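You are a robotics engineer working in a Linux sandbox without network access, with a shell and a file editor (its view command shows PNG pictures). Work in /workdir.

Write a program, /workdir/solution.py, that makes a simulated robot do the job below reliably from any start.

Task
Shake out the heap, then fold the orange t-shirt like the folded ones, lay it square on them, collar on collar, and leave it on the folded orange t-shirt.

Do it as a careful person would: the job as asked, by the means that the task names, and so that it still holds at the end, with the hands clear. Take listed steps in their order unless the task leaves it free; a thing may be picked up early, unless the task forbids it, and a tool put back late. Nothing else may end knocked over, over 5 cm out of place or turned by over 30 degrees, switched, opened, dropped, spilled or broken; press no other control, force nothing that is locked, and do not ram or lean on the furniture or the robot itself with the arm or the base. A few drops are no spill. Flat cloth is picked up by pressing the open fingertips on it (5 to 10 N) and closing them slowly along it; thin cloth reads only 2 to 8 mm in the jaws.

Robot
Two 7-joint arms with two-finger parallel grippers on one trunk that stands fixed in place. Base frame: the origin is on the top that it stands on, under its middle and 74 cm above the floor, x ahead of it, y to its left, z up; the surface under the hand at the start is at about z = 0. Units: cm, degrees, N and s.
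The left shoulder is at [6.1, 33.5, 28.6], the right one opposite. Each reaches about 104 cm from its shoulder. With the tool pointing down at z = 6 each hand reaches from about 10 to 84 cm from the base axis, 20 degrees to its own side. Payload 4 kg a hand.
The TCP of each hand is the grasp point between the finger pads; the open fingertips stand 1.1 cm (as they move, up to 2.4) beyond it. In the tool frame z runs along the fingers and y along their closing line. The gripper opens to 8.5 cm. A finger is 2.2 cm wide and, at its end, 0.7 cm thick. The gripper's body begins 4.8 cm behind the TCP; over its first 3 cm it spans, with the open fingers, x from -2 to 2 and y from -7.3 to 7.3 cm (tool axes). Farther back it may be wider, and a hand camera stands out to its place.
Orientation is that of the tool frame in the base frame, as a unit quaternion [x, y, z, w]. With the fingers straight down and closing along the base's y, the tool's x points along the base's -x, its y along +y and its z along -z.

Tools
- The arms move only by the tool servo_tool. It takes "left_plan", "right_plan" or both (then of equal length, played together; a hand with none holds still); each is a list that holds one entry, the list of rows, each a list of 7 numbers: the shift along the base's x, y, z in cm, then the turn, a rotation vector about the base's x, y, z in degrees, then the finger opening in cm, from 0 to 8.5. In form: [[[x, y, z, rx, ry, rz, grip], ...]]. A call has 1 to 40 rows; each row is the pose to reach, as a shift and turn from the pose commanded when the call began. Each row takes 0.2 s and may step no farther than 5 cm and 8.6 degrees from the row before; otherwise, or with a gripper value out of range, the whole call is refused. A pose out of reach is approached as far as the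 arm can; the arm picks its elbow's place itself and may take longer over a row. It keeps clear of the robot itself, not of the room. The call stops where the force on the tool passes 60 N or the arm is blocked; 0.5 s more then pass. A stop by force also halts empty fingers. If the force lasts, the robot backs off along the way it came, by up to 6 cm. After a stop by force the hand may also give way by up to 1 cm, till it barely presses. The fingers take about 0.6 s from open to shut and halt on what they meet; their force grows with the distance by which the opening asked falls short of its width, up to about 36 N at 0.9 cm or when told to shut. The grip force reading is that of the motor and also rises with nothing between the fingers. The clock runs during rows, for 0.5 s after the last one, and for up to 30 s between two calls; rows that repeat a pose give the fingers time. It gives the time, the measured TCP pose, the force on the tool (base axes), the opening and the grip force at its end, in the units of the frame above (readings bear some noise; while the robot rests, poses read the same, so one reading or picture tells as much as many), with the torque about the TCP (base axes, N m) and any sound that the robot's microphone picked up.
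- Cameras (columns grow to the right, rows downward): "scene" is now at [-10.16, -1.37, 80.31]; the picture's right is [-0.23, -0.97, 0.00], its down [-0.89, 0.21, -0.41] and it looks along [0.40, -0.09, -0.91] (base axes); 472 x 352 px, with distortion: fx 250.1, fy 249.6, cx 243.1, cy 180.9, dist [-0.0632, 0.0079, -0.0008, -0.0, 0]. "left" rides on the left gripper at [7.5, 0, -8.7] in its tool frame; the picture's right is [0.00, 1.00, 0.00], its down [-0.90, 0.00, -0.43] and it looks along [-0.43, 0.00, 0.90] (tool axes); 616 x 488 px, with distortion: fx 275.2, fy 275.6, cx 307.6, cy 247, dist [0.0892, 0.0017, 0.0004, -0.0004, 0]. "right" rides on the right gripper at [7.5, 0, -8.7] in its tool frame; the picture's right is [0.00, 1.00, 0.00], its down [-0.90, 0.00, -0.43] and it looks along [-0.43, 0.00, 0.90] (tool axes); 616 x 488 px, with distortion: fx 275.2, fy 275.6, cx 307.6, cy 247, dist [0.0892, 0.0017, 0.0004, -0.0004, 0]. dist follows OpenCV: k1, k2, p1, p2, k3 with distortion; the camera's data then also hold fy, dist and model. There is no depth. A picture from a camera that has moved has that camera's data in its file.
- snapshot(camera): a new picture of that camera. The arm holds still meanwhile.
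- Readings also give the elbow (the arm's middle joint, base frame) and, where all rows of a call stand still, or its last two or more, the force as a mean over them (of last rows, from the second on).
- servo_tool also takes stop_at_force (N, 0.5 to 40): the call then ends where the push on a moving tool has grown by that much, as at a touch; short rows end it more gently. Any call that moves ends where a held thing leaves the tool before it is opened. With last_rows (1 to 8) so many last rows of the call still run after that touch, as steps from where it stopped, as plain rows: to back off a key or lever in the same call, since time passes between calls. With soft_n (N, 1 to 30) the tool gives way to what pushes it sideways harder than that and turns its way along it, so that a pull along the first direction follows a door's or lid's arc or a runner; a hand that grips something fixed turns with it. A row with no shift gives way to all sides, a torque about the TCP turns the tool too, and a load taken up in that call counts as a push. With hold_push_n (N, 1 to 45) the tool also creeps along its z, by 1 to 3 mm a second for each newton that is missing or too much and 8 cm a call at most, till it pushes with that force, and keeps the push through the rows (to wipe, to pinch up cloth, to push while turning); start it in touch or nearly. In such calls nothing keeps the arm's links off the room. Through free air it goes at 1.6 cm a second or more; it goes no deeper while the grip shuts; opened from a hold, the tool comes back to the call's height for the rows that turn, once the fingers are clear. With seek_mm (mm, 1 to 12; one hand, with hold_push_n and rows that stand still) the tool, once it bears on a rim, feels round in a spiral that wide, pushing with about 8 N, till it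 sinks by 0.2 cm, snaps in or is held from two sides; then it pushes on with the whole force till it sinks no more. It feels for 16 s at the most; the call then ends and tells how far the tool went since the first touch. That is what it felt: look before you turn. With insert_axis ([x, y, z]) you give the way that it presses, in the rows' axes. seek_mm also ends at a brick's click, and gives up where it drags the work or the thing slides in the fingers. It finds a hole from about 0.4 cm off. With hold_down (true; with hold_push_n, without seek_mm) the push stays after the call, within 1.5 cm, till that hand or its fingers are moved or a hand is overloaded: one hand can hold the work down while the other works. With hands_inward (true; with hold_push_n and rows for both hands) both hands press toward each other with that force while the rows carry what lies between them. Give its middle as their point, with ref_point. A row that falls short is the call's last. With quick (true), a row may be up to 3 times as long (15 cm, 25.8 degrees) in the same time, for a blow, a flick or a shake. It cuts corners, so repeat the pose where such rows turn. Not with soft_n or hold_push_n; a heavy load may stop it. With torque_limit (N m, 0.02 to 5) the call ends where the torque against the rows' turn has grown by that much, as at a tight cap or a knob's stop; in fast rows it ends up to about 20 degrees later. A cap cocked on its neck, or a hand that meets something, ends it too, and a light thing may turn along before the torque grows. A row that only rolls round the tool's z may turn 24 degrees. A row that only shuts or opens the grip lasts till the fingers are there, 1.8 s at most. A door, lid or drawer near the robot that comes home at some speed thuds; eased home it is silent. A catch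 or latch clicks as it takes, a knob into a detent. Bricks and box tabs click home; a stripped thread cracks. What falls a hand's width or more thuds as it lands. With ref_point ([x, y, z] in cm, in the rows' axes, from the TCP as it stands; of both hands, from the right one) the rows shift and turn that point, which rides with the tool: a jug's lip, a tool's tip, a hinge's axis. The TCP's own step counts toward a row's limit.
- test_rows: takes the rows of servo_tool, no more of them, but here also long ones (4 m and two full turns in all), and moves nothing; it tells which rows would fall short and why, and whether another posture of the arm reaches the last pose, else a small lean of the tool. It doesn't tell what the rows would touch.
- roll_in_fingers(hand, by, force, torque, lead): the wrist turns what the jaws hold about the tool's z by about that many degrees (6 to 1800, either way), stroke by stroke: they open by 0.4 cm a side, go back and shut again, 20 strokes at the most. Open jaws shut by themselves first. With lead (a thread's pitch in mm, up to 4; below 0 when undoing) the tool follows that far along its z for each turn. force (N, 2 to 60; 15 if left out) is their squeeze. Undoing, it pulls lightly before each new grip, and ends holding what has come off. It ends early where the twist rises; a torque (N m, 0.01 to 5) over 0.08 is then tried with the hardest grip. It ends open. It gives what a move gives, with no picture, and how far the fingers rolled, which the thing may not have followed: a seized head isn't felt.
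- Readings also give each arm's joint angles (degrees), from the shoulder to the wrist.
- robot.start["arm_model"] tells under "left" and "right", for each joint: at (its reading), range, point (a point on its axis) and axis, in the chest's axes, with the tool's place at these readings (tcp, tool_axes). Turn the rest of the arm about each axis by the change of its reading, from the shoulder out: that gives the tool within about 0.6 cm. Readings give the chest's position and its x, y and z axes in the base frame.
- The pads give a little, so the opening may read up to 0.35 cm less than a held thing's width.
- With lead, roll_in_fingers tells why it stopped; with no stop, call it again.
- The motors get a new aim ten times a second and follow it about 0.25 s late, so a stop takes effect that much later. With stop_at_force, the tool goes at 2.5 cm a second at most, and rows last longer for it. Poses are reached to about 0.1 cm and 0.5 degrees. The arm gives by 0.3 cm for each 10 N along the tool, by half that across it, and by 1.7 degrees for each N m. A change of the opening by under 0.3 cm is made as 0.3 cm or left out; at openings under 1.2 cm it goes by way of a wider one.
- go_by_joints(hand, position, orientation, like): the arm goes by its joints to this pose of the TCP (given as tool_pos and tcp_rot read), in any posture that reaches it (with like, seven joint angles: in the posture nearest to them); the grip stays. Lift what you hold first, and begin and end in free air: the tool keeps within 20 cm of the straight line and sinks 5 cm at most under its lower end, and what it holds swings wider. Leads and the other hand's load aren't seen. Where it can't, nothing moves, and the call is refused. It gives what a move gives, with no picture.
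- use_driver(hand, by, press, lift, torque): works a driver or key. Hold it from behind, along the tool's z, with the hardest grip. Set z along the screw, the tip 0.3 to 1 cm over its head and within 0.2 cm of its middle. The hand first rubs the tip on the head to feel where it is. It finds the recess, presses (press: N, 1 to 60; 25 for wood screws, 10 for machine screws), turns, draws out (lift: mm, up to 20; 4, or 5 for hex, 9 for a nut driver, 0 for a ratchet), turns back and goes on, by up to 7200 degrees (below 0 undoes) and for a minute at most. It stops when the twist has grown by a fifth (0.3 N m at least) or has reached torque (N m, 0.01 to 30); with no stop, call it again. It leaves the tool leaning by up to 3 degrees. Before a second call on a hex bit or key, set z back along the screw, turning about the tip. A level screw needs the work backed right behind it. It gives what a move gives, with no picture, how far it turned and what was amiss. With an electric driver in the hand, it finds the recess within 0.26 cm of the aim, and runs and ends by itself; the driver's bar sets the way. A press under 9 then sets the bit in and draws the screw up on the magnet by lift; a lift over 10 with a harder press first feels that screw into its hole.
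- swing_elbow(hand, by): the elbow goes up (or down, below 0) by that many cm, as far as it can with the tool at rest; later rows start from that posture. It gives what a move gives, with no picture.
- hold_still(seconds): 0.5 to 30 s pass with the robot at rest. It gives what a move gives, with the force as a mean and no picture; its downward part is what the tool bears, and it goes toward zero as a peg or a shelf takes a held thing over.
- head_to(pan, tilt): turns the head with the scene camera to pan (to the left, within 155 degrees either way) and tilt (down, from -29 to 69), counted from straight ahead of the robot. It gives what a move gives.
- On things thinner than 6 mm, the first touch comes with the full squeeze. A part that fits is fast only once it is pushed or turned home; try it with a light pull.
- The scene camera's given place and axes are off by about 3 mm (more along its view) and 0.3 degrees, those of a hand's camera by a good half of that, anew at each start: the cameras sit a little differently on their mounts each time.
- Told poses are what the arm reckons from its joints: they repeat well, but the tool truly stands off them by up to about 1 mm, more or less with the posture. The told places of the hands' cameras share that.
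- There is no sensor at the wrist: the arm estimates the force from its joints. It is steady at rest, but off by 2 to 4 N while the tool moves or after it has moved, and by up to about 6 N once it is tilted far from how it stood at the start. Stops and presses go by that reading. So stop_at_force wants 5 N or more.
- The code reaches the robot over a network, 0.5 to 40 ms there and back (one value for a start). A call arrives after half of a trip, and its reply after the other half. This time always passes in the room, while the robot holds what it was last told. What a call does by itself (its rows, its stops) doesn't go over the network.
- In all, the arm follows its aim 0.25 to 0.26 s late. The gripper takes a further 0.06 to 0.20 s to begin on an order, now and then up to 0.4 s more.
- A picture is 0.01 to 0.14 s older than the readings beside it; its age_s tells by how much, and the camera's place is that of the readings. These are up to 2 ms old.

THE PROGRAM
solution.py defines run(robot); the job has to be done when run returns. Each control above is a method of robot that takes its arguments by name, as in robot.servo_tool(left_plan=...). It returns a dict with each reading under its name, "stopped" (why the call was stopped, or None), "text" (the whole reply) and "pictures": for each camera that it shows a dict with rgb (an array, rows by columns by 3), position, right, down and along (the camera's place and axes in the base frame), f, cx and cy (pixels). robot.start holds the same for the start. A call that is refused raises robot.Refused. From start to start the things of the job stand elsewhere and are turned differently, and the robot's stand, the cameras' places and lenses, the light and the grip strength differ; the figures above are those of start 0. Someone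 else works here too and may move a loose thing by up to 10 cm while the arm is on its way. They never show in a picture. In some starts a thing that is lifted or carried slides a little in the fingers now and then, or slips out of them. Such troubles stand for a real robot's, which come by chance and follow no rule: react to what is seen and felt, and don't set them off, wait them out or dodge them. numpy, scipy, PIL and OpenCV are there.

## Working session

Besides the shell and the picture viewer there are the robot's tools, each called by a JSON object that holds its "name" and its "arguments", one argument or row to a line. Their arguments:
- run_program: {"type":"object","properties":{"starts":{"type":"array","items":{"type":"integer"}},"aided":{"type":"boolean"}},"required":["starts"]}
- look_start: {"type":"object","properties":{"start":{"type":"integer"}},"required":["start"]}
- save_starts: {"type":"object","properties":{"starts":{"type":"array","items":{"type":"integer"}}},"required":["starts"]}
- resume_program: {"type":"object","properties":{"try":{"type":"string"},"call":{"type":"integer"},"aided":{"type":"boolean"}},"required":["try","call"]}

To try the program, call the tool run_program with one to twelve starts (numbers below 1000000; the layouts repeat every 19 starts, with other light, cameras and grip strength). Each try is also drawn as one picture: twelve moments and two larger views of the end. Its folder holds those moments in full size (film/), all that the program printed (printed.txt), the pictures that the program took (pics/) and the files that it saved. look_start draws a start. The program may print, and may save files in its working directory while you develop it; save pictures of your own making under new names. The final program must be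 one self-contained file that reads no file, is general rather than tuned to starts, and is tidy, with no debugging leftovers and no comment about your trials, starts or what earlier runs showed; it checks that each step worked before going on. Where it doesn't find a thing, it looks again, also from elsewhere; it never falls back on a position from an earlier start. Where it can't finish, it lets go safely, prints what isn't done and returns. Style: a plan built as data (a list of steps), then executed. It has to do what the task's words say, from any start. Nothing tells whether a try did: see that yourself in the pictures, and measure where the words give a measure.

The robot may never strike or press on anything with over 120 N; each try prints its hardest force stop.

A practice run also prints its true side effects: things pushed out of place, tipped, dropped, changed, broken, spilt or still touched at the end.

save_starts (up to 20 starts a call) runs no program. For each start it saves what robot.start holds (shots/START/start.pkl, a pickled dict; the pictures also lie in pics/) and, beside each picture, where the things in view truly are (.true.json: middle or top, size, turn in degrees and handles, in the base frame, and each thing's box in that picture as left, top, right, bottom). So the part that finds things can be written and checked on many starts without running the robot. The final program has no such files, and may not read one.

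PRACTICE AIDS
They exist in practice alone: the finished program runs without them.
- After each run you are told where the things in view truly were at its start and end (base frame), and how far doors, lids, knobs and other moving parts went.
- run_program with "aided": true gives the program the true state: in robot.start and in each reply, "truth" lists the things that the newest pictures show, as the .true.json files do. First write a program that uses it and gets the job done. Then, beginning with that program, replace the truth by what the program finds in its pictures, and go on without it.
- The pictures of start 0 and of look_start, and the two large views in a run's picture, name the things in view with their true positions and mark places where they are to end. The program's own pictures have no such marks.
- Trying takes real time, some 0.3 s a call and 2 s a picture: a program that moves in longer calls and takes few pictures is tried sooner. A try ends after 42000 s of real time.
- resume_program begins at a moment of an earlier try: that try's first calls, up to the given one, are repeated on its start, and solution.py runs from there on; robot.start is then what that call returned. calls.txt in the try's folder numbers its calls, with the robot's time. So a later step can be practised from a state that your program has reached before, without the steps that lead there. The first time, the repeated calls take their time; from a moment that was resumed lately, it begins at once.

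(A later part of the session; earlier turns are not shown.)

View /workdir/pics/b.png

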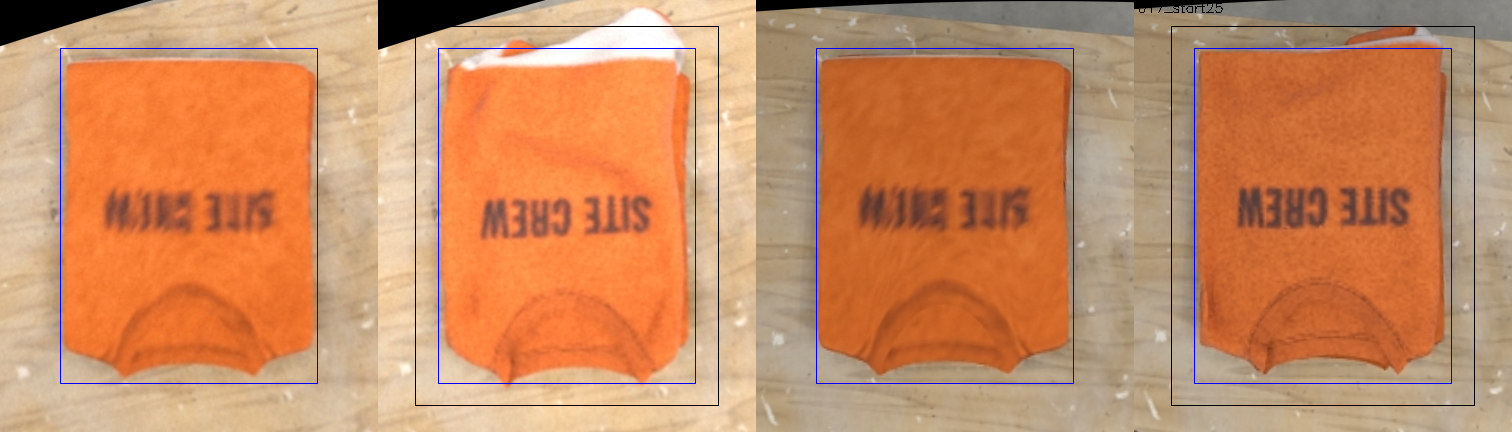

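View /workdir/pics/a.png

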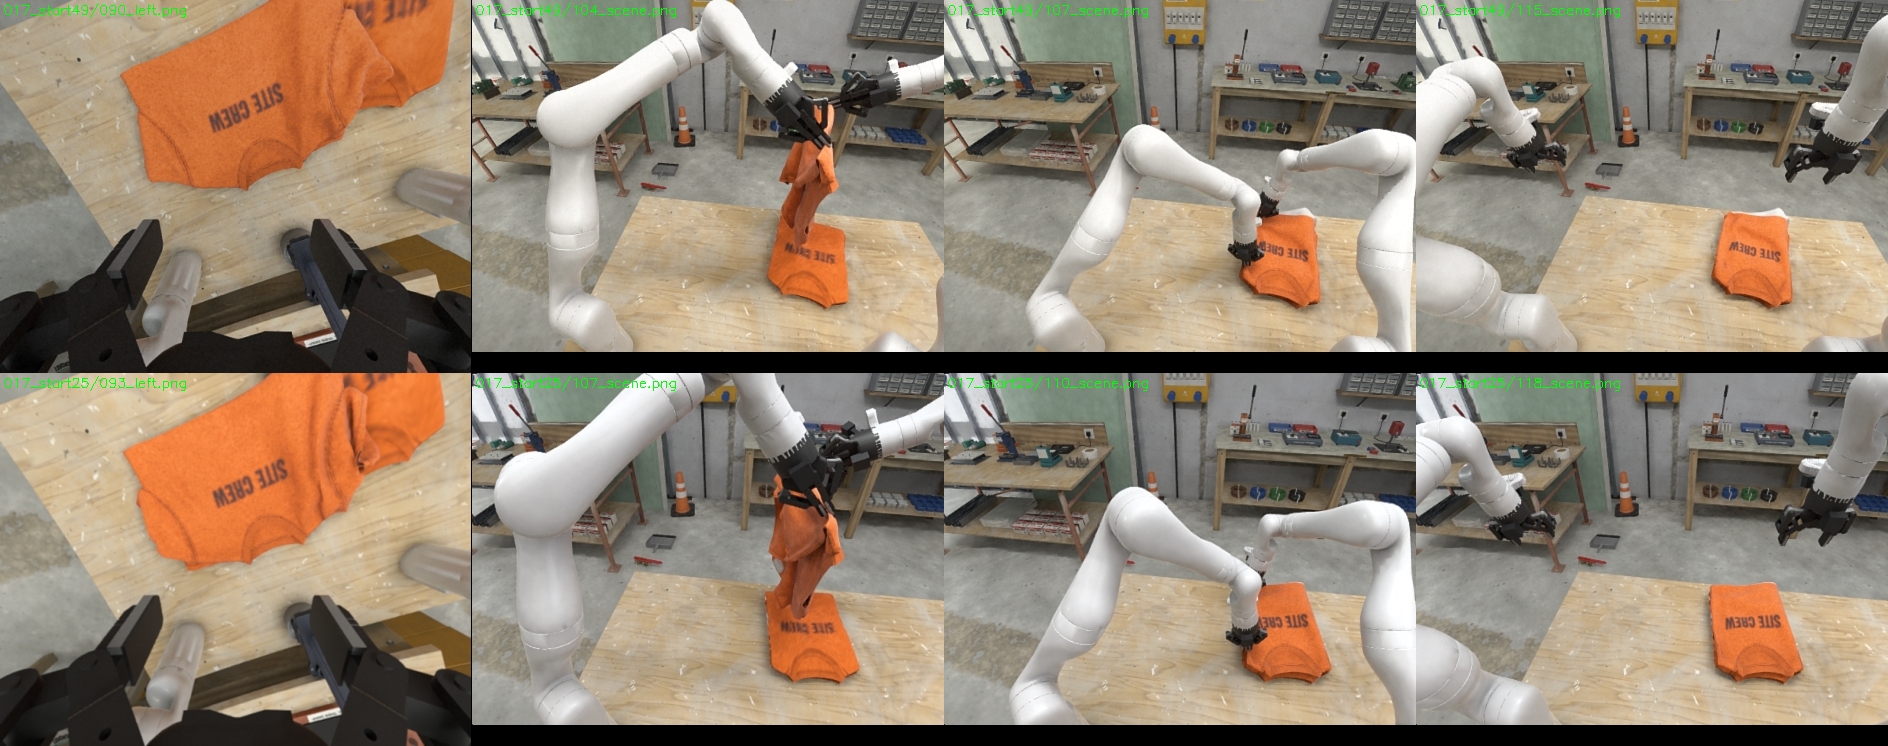

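```bash
cd /workdir; wc -l dev/sol.py; ls runs
```

```text
1009 dev/sol.py
002_start1
003_start0
004_start0
004_start3
004_start5
004_start8
005_start3
006_start3
007_start3
008_start4
008_start8
009_start4
009_start8
010_start4
010_start8
011_start14
011_start4
012_start23
012_start32
013_start20
013_start35
014_start35
015_start35
016_start19
016_start30
017_start25
017_start49
```

```bash
cd /workdir; sed -n 1,520p dev/sol.py
```

```text
"""Shake out a heaped t-shirt, fold it like those on the pile and lay it square on them.

The shirt is brought into both hands by its sleeves, shaken and laid open, front up. It is then lifted
by its middle and laid down doubled, and at last lifted along one side and laid on the pile in an S,
which turns both sides under. Lengths are in cm.
"""
import time  #D
from collections import namedtuple

import cv2
import numpy as np
from scipy.spatial.transform import Rotation

HANDS = ("left", "right")
SIDE = {"left": 1, "right": -1}
OTHER = {"left": "right", "right": "left"}
AHEAD, LEFT, UP = np.eye(3)
UPPER_ARM, FOREARM = 42.1, 31.4
HAND_LENGTH = 31.0                       # from the wrist to the TCP
WRIST_BEND = 100                         # degrees, with a margin
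WRIST_REACH = (29.0, 68.0)               # from the shoulder, with a margin
HAND_CAMERA = np.array([7.5, 0.0, -8.7])
EASY_POSTURE = [0, 0, 0, 90, 0, 90, 0]
GRIP_DEPTH = 2.0                         # from the TCP to where held cloth leaves the fingers
PINCH_GAP = 4.5
EMPTY_GAP = 0.1

# The shirt's pattern: u toward its left sleeve, v toward its collar, from the middle of the print.
HALF_OUTLINE = [(0, 16.3), (4, 17), (8, 19), (9.6, 17.4), (21.7, 12.5), (36.9, 2.9), (30.1, -10.1),
                (25, -9.3), (24, -17), (24, -47)]
STRIPES = [(-22, -17), (-33.5, -28)]     # on the front alone
PRINT_SIZE = (9.5, 2.1)                  # half its width and height
SLEEVE_TIP = np.array([36.9, 2.9])
SLEEVE_WAY = np.array([0.966, 0.26])     # the way that this corner points
SLEEVE_END = np.array([29.5, 2.0])       # a good hold lies beyond this in both u and v
COLLAR_TOP = 19.0
SIDE_FOLD = 13.75
CROSS_FOLD = -17.3
PILE_HEIGHT = 3.7
PATTERN_CORNER = np.array([-60.0, -70.0])
PATTERN_SCALE = 4                        # pixels per cm
BARE, CLOTH, STRIPE, PRINT = range(4)

SHOW = (51, 4, 72)                       # where the hands hold the shirt up before the head
WORK_PLACE = 42.5                        # how far left of the pile's middle the shirt is spread
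LONGEST_SPAN = 75
SLEEVE_SPAN = 61                         # the least span of a shirt held by the ends of its sleeves
MAX_ROUNDS = 8
MAX_SECONDS = 700                        # no new round is begun after this time

Pose = namedtuple("Pose", "point rot grip", defaults=(None, None, None))


class Setback(Exception):
    """A step did not work; the plan is gone through afresh from how things are."""


def note(*a):  #D
    print(*[np.round(x, 2).tolist() if isinstance(x, (np.ndarray, float)) else x for x in a], flush=True)  #D


def unit(vector):
    return np.asarray(vector, float) / np.linalg.norm(vector)


def level(vector):
    return np.asarray(vector, float) * (1, 1, 0)


def turned(vector, degrees):
    return Rotation.from_euler("z", degrees, degrees=True).apply(vector)


class Frame(namedtuple("Frame", "origin u v")):
    """A plane in the room, with the axes of the shirt's pattern."""

    def at(self, u, v, up=0.0):
        return self.origin + np.multiply.outer(u, self.u) + np.multiply.outer(v, self.v) + up * UP

    def grid(self, us, vs):
        return self.at(*np.meshgrid(us, vs))

    def place_of(self, point):
        return np.stack([(point - self.origin) @ self.u, (point - self.origin) @ self.v], -1)


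# ---------------------------------------------------------------- seeing

def draw_pattern(half_width=99.0, bottom=-99.0):
    """The flat shirt as a map of BARE, CLOTH, STRIPE and PRINT, cut off at the given folds."""
    outline = np.array(HALF_OUTLINE + [(-u, v) for u, v in HALF_OUTLINE[:0:-1]])
    image = np.zeros((110 * PATTERN_SCALE, 120 * PATTERN_SCALE), np.uint8)
    cv2.fillPoly(image, [np.round((outline - PATTERN_CORNER) * PATTERN_SCALE).astype(np.int32)], CLOTH)
    v, u = np.indices(image.shape) / PATTERN_SCALE + PATTERN_CORNER[::-1, None, None]
    for low, high in STRIPES:
        image[(v > low) & (v < high) & (image > 0)] = STRIPE
    image[(abs(u) < PRINT_SIZE[0]) & (abs(v) < PRINT_SIZE[1])] = PRINT
    image[(abs(u) > half_width) | (v < bottom)] = BARE
    return image


OPEN = draw_pattern()
DOUBLED = draw_pattern(bottom=CROSS_FOLD)
FOLDED = draw_pattern(SIDE_FOLD, CROSS_FOLD)


def pattern_at(pattern, places):
    index = np.round((places - PATTERN_CORNER) * PATTERN_SCALE).astype(int)
    return pattern[index[..., 1].clip(0, pattern.shape[0] - 1), index[..., 0].clip(0, pattern.shape[1] - 1)]


def hang_length(place):
    """How long the shirt hangs from this place."""
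    return np.linalg.norm(np.array(HALF_OUTLINE) - (-abs(place[0]), place[1]), axis=1).max()


def colours(picture, points):
    """What the picture shows at a 2-D array of points in the room; black outside its view."""
    ray = points - picture["position"]
    depth = np.maximum(ray @ picture["along"], 1e-3)
    x, y = ray @ picture["right"] / depth, ray @ picture["down"] / depth
    k1, k2, p1, p2, k3 = picture["dist"]
    r = np.minimum(x * x + y * y, 3)
    gain = 1 + r * (k1 + r * (k2 + r * k3))
    column = (x * gain + 2 * p1 * x * y + p2 * (r + 2 * x * x)) * picture["f"] + picture["cx"]
    row = (y * gain + 2 * p2 * x * y + p1 * (r + 2 * y * y)) * picture["fy"] + picture["cy"]
    column[r >= 3] = -9
    return cv2.remap(picture["rgb"], column.astype(np.float32), row.astype(np.float32),
                     cv2.INTER_LINEAR).astype(np.float32)


def is_orange(rgb):
    red, green, blue = np.moveaxis(rgb + 4, -1, 0)
    return (red > 1.42 * green) & (green > 1.3 * blue) & (red > 60)


def over_pile(pile, points, margin):
    u, v = np.moveaxis(pile.place_of(points), -1, 0)
    return (abs(u) < SIDE_FOLD + margin) & (v > CROSS_FOLD - margin) & (v < COLLAR_TOP + margin)


def before_pile(pile, picture, points, margin=2.5):
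    """Which of the points have the pile behind them, as the picture's camera sees them."""
    ray = points - picture["position"]
    ray = ray / np.minimum(ray[..., 2:], -1e-3)
    return np.any([over_pile(pile, picture["position"] + ray * (z - picture["position"][2]), margin)
                   for z in (0, PILE_HEIGHT)], axis=0)


def evidence(picture, points, pile=None):
    """1 where orange cloth shows, -1 where something else does; 0 if dark, out of view or maybe the pile."""
    rgb = colours(picture, points)
    orange = 1 if pile is None else ~before_pile(pile, picture, points, 1.5)
    return np.where(is_orange(rgb), orange, np.where(rgb[..., 0] > 85, -1, 0)).astype(np.float32)


def window(half, scale):
    return np.stack(np.meshgrid(*(np.arange(-size * scale, size * scale + 1) / scale for size in half)), -1)


def correlate(image, kernel):
    return cv2.matchTemplate(image.astype(np.float32), kernel.astype(np.float32), cv2.TM_CCORR)


def slide(fit, guess, centre, half, slack, turns, scale):
    """Shift and turn a level frame till its window, centre +- half, has the best score in the map fit(points)."""
    us, vs = np.moveaxis(window(np.add(half, slack), scale), -1, 0)
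    best = (guess, -1.0)
    for degrees in turns:
        frame = Frame(guess.at(*centre), turned(guess.u, degrees), turned(guess.v, degrees))
        _, score, _, spot = cv2.minMaxLoc(cv2.GaussianBlur(fit(frame.at(us, vs)), (3, 3), 0))
        if score > best[1]:
            best = (frame._replace(origin=frame.at(*(np.array(spot) / scale - slack - centre))), score)
    return best


def match(picture, pattern, guess, centre, half, slack, turns, pile=None, scale=2):
    """The frame in which a window of the pattern fits, and the share that agrees less that which does not.

    If the pile is given, half of the window may be hidden or lie over it at no cost.
    """
    wanted = np.choose(pattern_at(pattern, window(half, scale) + centre), [-1, 1, -1, 0])
    least = float(abs(wanted).sum()) * (1 if pile is None else 0.5)

    def fit(points):
        seen = evidence(picture, points, pile)
        return correlate(seen, wanted) / np.maximum(correlate(abs(seen), abs(wanted)), least)

    return slide(fit, guess, np.array(centre), half, slack, turns, scale)


def match_pile(picture, guess, slack, turn):
    rough, _ = match(picture, FOLDED, guess, (0.0, 1.0), (18, 22), slack, range(-turn, turn + 1, 5), scale=1)
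    return match(picture, FOLDED, rough, (0.0, 1.0), (18, 22), 2, np.arange(-3.5, 3.6, 0.7), scale=4)


def match_print(picture, guess, slack):
    """The frame that has the dark print in its middle, and how clearly that shows."""
    inside = pattern_at(OPEN, window((12, 4), 4)) == PRINT
    wanted = inside - inside.mean()

    def fit(points):
        red = colours(picture, points)[..., 0]
        dark = np.clip((1 - red / max(1, np.percentile(red, 65)) - 0.1) / 0.25, 0, 1)
        return correlate(dark, wanted / abs(wanted).sum())

    return slide(fit, guess, np.zeros(2), (12, 4), slack, np.arange(-10, 10.1, 1), 4)


def frames_apart(one, other):
    """How far apart two frames put the corners of a folded shirt."""
    corners = np.meshgrid([-SIDE_FOLD, SIDE_FOLD], [CROSS_FOLD, COLLAR_TOP])
    return np.linalg.norm(level(one.at(*corners) - other.at(*corners)), axis=-1).max()


def overhang(picture, pile, margin):
    """The area of orange cloth that shows farther than margin beyond the pile's edges."""
    points = pile.at(*np.moveaxis(window((40, 40), 4), -1, 0))
    cloth = cv2.morphologyEx(is_orange(colours(picture, points)).astype(np.uint8), cv2.MORPH_OPEN, np.ones((3, 3)))
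    _, parts = cv2.connectedComponents(cloth)
    joined = np.isin(parts, parts[over_pile(pile, points, 0) & (cloth > 0)])
    return (joined & ~over_pile(pile, points, margin)).sum() / 16


def loose_cloth(picture, pile, centre, half, scale):
    """The largest stretch of orange beside the pile: its mask, and the table point of each pixel."""
    xs, ys = (np.arange(-size, size, 1 / scale) for size in half)
    points = Frame(level(centre) + 0.5 * UP, AHEAD, LEFT).grid(xs, ys)
    mask = is_orange(colours(picture, points)) & ~before_pile(pile, picture, points)
    mask = cv2.morphologyEx(mask.astype(np.uint8), cv2.MORPH_OPEN, np.ones((scale, scale), np.uint8))
    _, parts = cv2.connectedComponents(cv2.dilate(mask, np.ones((7 * scale, 7 * scale), np.uint8)))
    sizes = np.bincount(parts[mask > 0], minlength=2)
    return mask * (parts == max(1, sizes.argmax())), points


def outer_corner(mask, points, scale, merit, inset):
    """A point just inside that place of the outline which has the highest merit."""
    outlines, _ = cv2.findContours(mask.astype(np.uint8), cv2.RETR_EXTERNAL, cv2.CHAIN_APPROX_NONE)
    outlines = [outline[:, 0] for outline in outlines if cv2.contourArea(outline) > 12 * scale ** 2]
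    inside = points[cv2.distanceTransform(mask.astype(np.uint8), cv2.DIST_L2, 5) > inset * scale]
    if not outlines or not len(inside):
        return None
    columns, rows = np.vstack(outlines).T
    corner = points[rows, columns][merit[rows, columns].argmax()]
    return level(inside[np.linalg.norm(inside - corner, axis=1).argmin()])


def heap_shape(mask, points, scale):
    """The middle of a heap's bulk, and for each pixel how far and slender it sticks out from there."""
    disc = cv2.getStructuringElement(cv2.MORPH_ELLIPSE, (11 * scale + 1,) * 2)
    bulk = cv2.morphologyEx(mask.astype(np.uint8), cv2.MORPH_CLOSE, disc)
    depth = cv2.distanceTransform(bulk, cv2.DIST_L2, 5)
    middle = level(points[depth >= 0.7 * depth.max()].mean(0))
    return middle, np.linalg.norm(points - middle, axis=2) - 25 * cv2.GaussianBlur(bulk.astype(np.float32), (0, 0), 5 * scale)


def hanging_tip(pictures, top, pile):
    """The lowest tip of what hangs from top: where the outlines in all the pictures meet."""
    offsets = np.arange(-14.0, 14.1, 0.8)
    x, y = (a.ravel() for a in np.meshgrid(offsets, offsets))
    heights = np.arange(9.0, top[2] - 6, 0.7)
    points = level(top) + np.stack(np.broadcast_arrays(x, y, heights[:, None]), -1)
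    votes = np.array([evidence(picture, points, pile) for picture in pictures])
    solid = (votes.min(0) >= 0) & (votes.sum(0) >= 2)
    runs = np.flatnonzero(np.convolve(solid.sum(1) >= 2, np.ones(8), "valid") == 8)
    if not len(runs):
        return None
    near_tip = slice(runs[0] + 1, runs[0] + 4)
    return level(points[near_tip][solid[near_tip]].mean(0)) + UP * heights[runs[0]]


def sharpened_tip(pictures, tip):
    """Where the rays to the cloth's lowest point cross, in close pictures taken level with the tip."""
    normal, moment = 0.002 * np.eye(3), 0.002 * tip
    for picture in pictures:
        across = unit(np.cross(tip - picture["position"], UP))
        points = Frame(tip, across, UP).grid(np.arange(-10, 10, 0.15), np.arange(-4, 6, 0.15))
        mask = cv2.morphologyEx(is_orange(colours(picture, points)).astype(np.uint8), cv2.MORPH_OPEN, np.ones((3, 3)))
        _, parts = cv2.connectedComponents(mask)
        hanging = points[np.isin(parts, parts[-1][mask[-1] > 0])]
        if len(hanging):
            lowest = hanging[hanging[:, 2].argmin()]
            end = hanging[np.linalg.norm((hanging - lowest) * (1, 1, 2.5), axis=1) < 3]
            ray = unit(level(end.mean(0)) + UP * lowest[2] - picture["position"])
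            off_ray = np.eye(3) - np.outer(ray, ray)
            normal, moment = normal + off_ray, moment + off_ray @ picture["position"]
    return np.linalg.solve(normal, moment)


def ridge_sag(picture, left, right):
    """How far the top of the cloth between the hands sags in the middle."""
    span = np.linalg.norm(right - left)
    shares, depths = np.linspace(0.2, 0.8, 25), np.arange(-6, 30, 0.25)
    seen = is_orange(colours(picture, Frame(left, unit(right - left), -UP).grid(shares * span, depths)))
    solid = cv2.erode(seen.astype(np.uint8), np.ones((5, 1), np.uint8)) > 0
    tops = np.where(solid.any(0), depths[solid.argmax(0)] - 0.5, depths[-1])
    return float(np.percentile(tops / (4 * shares * (1 - shares)), 35))


def flap_places(ends, span, side, along, depth):
    """The pattern's places on one of the two flaps that hang from the line between the held ends."""
    line = (ends[1] - ends[0]) / span
    down = side * unit([-line[1], line[0]])
    return ends[0] + along[..., None] * line + depth[..., None] * down


def hanging_look(ends, span, side, along, depth):
    """Where a shirt so held shows orange, with the given side's flap nearer to the camera."""
    near, far = (pattern_at(OPEN, flap_places(ends, span, k, along, depth)) for k in (side, -side))
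    kinds = np.where(near != BARE, near, far)
    front_shows = (near != BARE) == (side < 0)
    return (kinds != BARE) & ~((kinds == STRIPE) & front_shows)


def read_hold(picture, pile, left, right, sag, expected):
    """Which places of the pattern the two hands hold, and how well that explains the picture."""
    span = np.linalg.norm(right - left)
    along, depth = np.meshgrid(np.arange(-14, span + 14, 1.25), np.arange(0, 70, 1.25))
    droop = sag * np.maximum(0, 4 * along / span * (1 - along / span)) * np.maximum(0, 1 - depth / 35)
    points = Frame(left, unit(right - left), -UP).at(along, depth + droop)
    seen = is_orange(colours(picture, points))
    counts = ~(before_pile(pile, picture, points) & seen)
    along, depth, seen = along[counts], depth[counts], seen[counts]

    def surprise(ends):
        return sum(min(30, np.linalg.norm(end - expected[h])) for h, end in zip(HANDS, ends) if h in expected)

    def merit(ends, side):
        drawn = hanging_look(ends, span, side, along, depth)
        slack = np.linalg.norm(ends[1] - ends[0]) - span - 2
        doubt = min(surprise(ends), 22 + surprise(ends * (-1, 1))) if expected else 12 * (ends[0, 0] < ends[1, 0])
        return (drawn & seen).sum() / max(1, (drawn | seen).sum()) - 0.0006 * slack ** 2 - 0.0015 * doubt

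    def refined(score, ends, side):
        for step in (3, 1.5, 0.75):
            for _ in range(5):
                tries = [ends + step * way.reshape(2, 2) for way in np.vstack([np.eye(4), -np.eye(4)])]
                scores = [merit(other, side) for other in tries]
                if max(scores) <= score:
                    break
                score, ends = max(scores), tries[np.argmax(scores)]
        return score, ends, side

    marks = [(22.5, -45.5), (12, -45.5), (34, 2), (30, -8), (20, 11), (7.5, 17), (22, -25)]
    marks += [(-u, v) for u, v in marks]
    pairs = [np.array([a, b], float) for a in marks for b in marks]
    seeds = [(merit(ends, side), ends, side) for ends in pairs for side in (1, -1)
             if -8 < np.linalg.norm(ends[1] - ends[0]) - span < 14]
    if not seeds:
        return {}, 0.0
    seeds.sort(key=lambda seed: -seed[0])
    fits = [refined(*seed) for seed in seeds[:8]]
    note("fits", [(round(float(f[0]), 2), f[1].round().astype(int).tolist(), f[2]) for f in sorted(fits, key=lambda f: -f[0])[:5]])  #D
    score, ends, _ = max(fits, key=lambda fit: fit[0])
    return dict(zip(HANDS, ends)), score


# ---------------------------------------------------------------- moving

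def fingertip(gap):
    """How far the fingertips stand beyond the TCP."""
    return float(np.interp(gap, [0, 2, 4, 6, 8.5], [2.4, 2.33, 2.14, 1.8, 1.1]))


def tool_rotation(jaws, fingers):
    jaws = unit(jaws - fingers * (jaws @ fingers))
    return Rotation.from_matrix(np.stack([np.cross(jaws, fingers), jaws, fingers], 1))


def wrist_bend(wrist, fingers):
    """The angle between forearm and fingers, the wrist being there from the shoulder and the elbow up."""
    reach, line = np.linalg.norm(wrist), unit(wrist)
    angle = np.arccos(np.clip((reach ** 2 + FOREARM ** 2 - UPPER_ARM ** 2) / (2 * reach * FOREARM), -1, 1))
    forearm = line * np.cos(angle) + unit(line * line[2] - UP) * np.sin(angle)
    return np.degrees(np.arccos(np.clip(forearm @ fingers, -1, 1)))


class Arms:
    """Moves both hands through lists of poses and watches what they hold."""

    def __init__(self, robot):
        self.robot = robot
        self.state = robot.start
        self.shoulder = {h: np.array([6.05, 33.5 * SIDE[h], 28.6]) for h in HANDS}
        self.pose = {h: self.measured(h, 8.5) for h in HANDS}
        self.holding = set()
        self.t0 = time.time()  #D

    def measured(self, hand, grip):
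        return Pose(np.array(self.state[hand + "_tool_pos"]), Rotation.from_quat(self.state[hand + "_tcp_rot"]), grip)

    def tip(self, hand):
        pose = self.pose[hand]
        return pose.point + pose.rot.apply(UP) * GRIP_DEPTH

    def span(self):
        return np.linalg.norm(self.tip("left") - self.tip("right"))

    def push(self, hand):
        return self.state[hand + "_contact_force"][2]

    def picture(self, camera):
        reply = self.robot.snapshot(camera=camera)
        self.log("snap " + camera, reply, True)  #D
        picture = dict(reply["pictures"][camera])
        picture.update({key: np.array(picture[key]) for key in ("position", "right", "down", "along")})
        return picture

    def log(self, tag, s, short=False):  #D
        t = [t for t in s.get("truth") or [] if "work" in t["name"]]  #D
        print(f"[{time.time() - self.t0:.0f}s sim {s.get('time_s', '')}] {tag} {(s.get('stopped') or '')[:100]}", *([] if short else [f"\n   {h[0]} {np.round(s[h + '_tool_pos'], 1).tolist()} F{s[h + '_contact_force']} gap {s[h + '_finger_gap']} q{np.round(s[h + '_joint angles']).astype(int).tolist()}" for h in HANDS]), *([f"T {t[0]['own_corners']} {t[0]['neck']} {t[0].get('lies_open')}"] if t and short else []), flush=True)  #D

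    def aim(self, hand, point, fingers=-UP, camera=None, grip=None, most_roll=180):
        """The pose at point whose fingers are as near to the given direction as the wrist allows."""
        line = point - self.shoulder[hand]
        far, fingers = np.linalg.norm(line), unit(fingers)
        least, most = (np.arccos(np.clip((far ** 2 + HAND_LENGTH ** 2 - reach ** 2) / (2 * far * HAND_LENGTH), -1, 1))
                       for reach in WRIST_REACH)
        across = unit(fingers - line * (fingers @ line) / far ** 2)
        for angle in np.linspace(np.clip(np.arccos(fingers @ line / far), least, most), least, 60):
            fingers = unit(line) * np.cos(angle) + across * np.sin(angle)
            if wrist_bend(line - HAND_LENGTH * fingers, fingers) < WRIST_BEND:
                break
        easy = level(line - HAND_LENGTH * fingers)
        roll = 0 if camera is None else np.degrees(np.arctan2(np.cross(easy, camera)[2], easy @ camera))
        return Pose(point, tool_rotation(np.cross(turned(easy, np.clip(roll, -most_roll, most_roll)), UP), fingers), grip)

    def bearing(self, hand, point, fingers, camera=None):
        """The like pose that has the held cloth at point."""
        pose = self.aim(hand, point - unit(fingers) * GRIP_DEPTH, fingers, camera, most_roll=120)
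        return pose._replace(point=point - pose.rot.apply(UP) * GRIP_DEPTH)

    def flat_rotation(self, hand, point, camera):
        """A rotation with both fingertips level at point, the camera as near as may be to that side."""
        options = []
        for turn in range(-90, 91, 10):
            facing = turned(unit(level(camera)), turn)
            for lean in range(-44, 45, 4):
                fingers = facing * np.sin(np.radians(lean)) - UP * np.cos(np.radians(lean))
                reach = [np.linalg.norm(point + UP * z - HAND_LENGTH * fingers - self.shoulder[hand]) for z in (2, 10)]
                strain = max(0, WRIST_REACH[0] - 1 - min(reach)) + max(0, max(reach) - WRIST_REACH[1] - 1)
                options.append((abs(turn) + 1.5 * abs(lean) + 100 * strain, facing, fingers))
        _, facing, fingers = min(options, key=lambda option: option[0])
        return tool_rotation(np.cross(facing, UP), fingers)

    def move(self, *ways, pace=4.8, turn=8.4):
        """Go through the ways, each a dict of Poses by hand; it may set its own "pace" or "rows"."""
        hands = [h for h in HANDS if any(h in way for way in ways)]
        rows = [{h: self.pose[h] for h in hands}]
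        for way in ways:
            old = rows[-1]
            new = {h: Pose(*(a if b is None else b for a, b in zip(old[h], way.get(h, Pose())))) for h in hands}
            spin = {h: (new[h].rot * old[h].rot.inv()).as_rotvec() for h in hands}
            count = int(np.ceil(max([way.get("rows", 1)]
                                    + [np.linalg.norm(new[h].point - old[h].point) / way.get("pace", pace) for h in hands]
                                    + [np.degrees(np.linalg.norm(spin[h])) / turn for h in hands])))
            rows += [{h: Pose(old[h].point + (new[h].point - old[h].point) * share,
                              Rotation.from_rotvec(spin[h] * share) * old[h].rot, new[h].grip) for h in hands}
                     for share in np.arange(1, count + 1) / count]
        for first in range(1, len(rows), 40):
            self.play(rows[first:first + 40], quick=pace > 4.8 or turn > 8.4)

    def play(self, rows, quick):
        plans = {h + "_plan": [[[*map(float, row[h].point - self.pose[h].point),
                                 *map(float, (row[h].rot * self.pose[h].rot.inv()).as_rotvec(degrees=True)),
                                 float(row[h].grip)] for row in rows]] for h in rows[0]}
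        t = self.robot.test_rows(**plans)["text"]  #D
        if "short" in t: print("TEST", t[:400])  #D
        self.state = self.robot.servo_tool(quick=quick, **plans)
        self.log(f"{len(rows)} rows", self.state)  #D
        miss = 0.0
        for hand, goal in rows[-1].items():
            reached = self.measured(hand, goal.grip)
            off = np.linalg.norm(reached.point - goal.point)
            there = off < 1 and (reached.rot * goal.rot.inv()).magnitude() < 0.06 and not self.state["stopped"]
            self.pose[hand] = goal if there else reached
            miss = max(miss, off)
            if goal.grip > 1:
                self.holding.discard(hand)
        lost = {h for h in self.holding if self.state[h + "_finger_gap"] < EMPTY_GAP}
        self.holding -= lost
        if lost:
            raise Setback("the shirt slipped out of the fingers")
        if self.state["stopped"]:
            raise Setback(self.state["stopped"])
        if miss > 4:
            last = np.argmin([sum(np.linalg.norm(row[h].point - self.pose[h].point) for h in row) for row in rows])
            if last == len(rows) - 1:
                raise Setback("a hand did not get to its place")
            self.play(rows[last + 1:], quick=True)

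    def swift(self, *ways):
        self.move(*ways, pace=9, turn=15)

    def carry(self, *ways):
        self.move(*ways, pace=7, turn=12)

    def wait(self, seconds):
        self.state = self.robot.hold_still(seconds=seconds)

    def unwind(self, hand, pose):
        """Take the hand to the pose with all its joints near the middle of their ranges."""
        try:
            self.state = self.robot.go_by_joints(hand=hand, position=pose.point.tolist(),
                                                 orientation=pose.rot.as_quat().tolist(), like=EASY_POSTURE)
            self.log("joints", self.state)  #D
            self.pose[hand] = self.measured(hand, self.pose[hand].grip)
        except self.robot.Refused as refusal:
            print("REFUSED", refusal)  #D
            self.swift({hand: pose})

    def ease(self, hand):
        """Unwind the arm where it stands, if its shoulder has drifted far round."""
        if np.abs(self.state[hand + "_joint angles"][:3]).max() > 125:
            self.unwind(hand, self.pose[hand])

    def risen(self, hand, height, grip):
        """The pose at this height over the hand's place, with its wrist at ease."""
        point, rot, _ = self.pose[hand]
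        outward = unit(level(point - self.shoulder[hand]))
```

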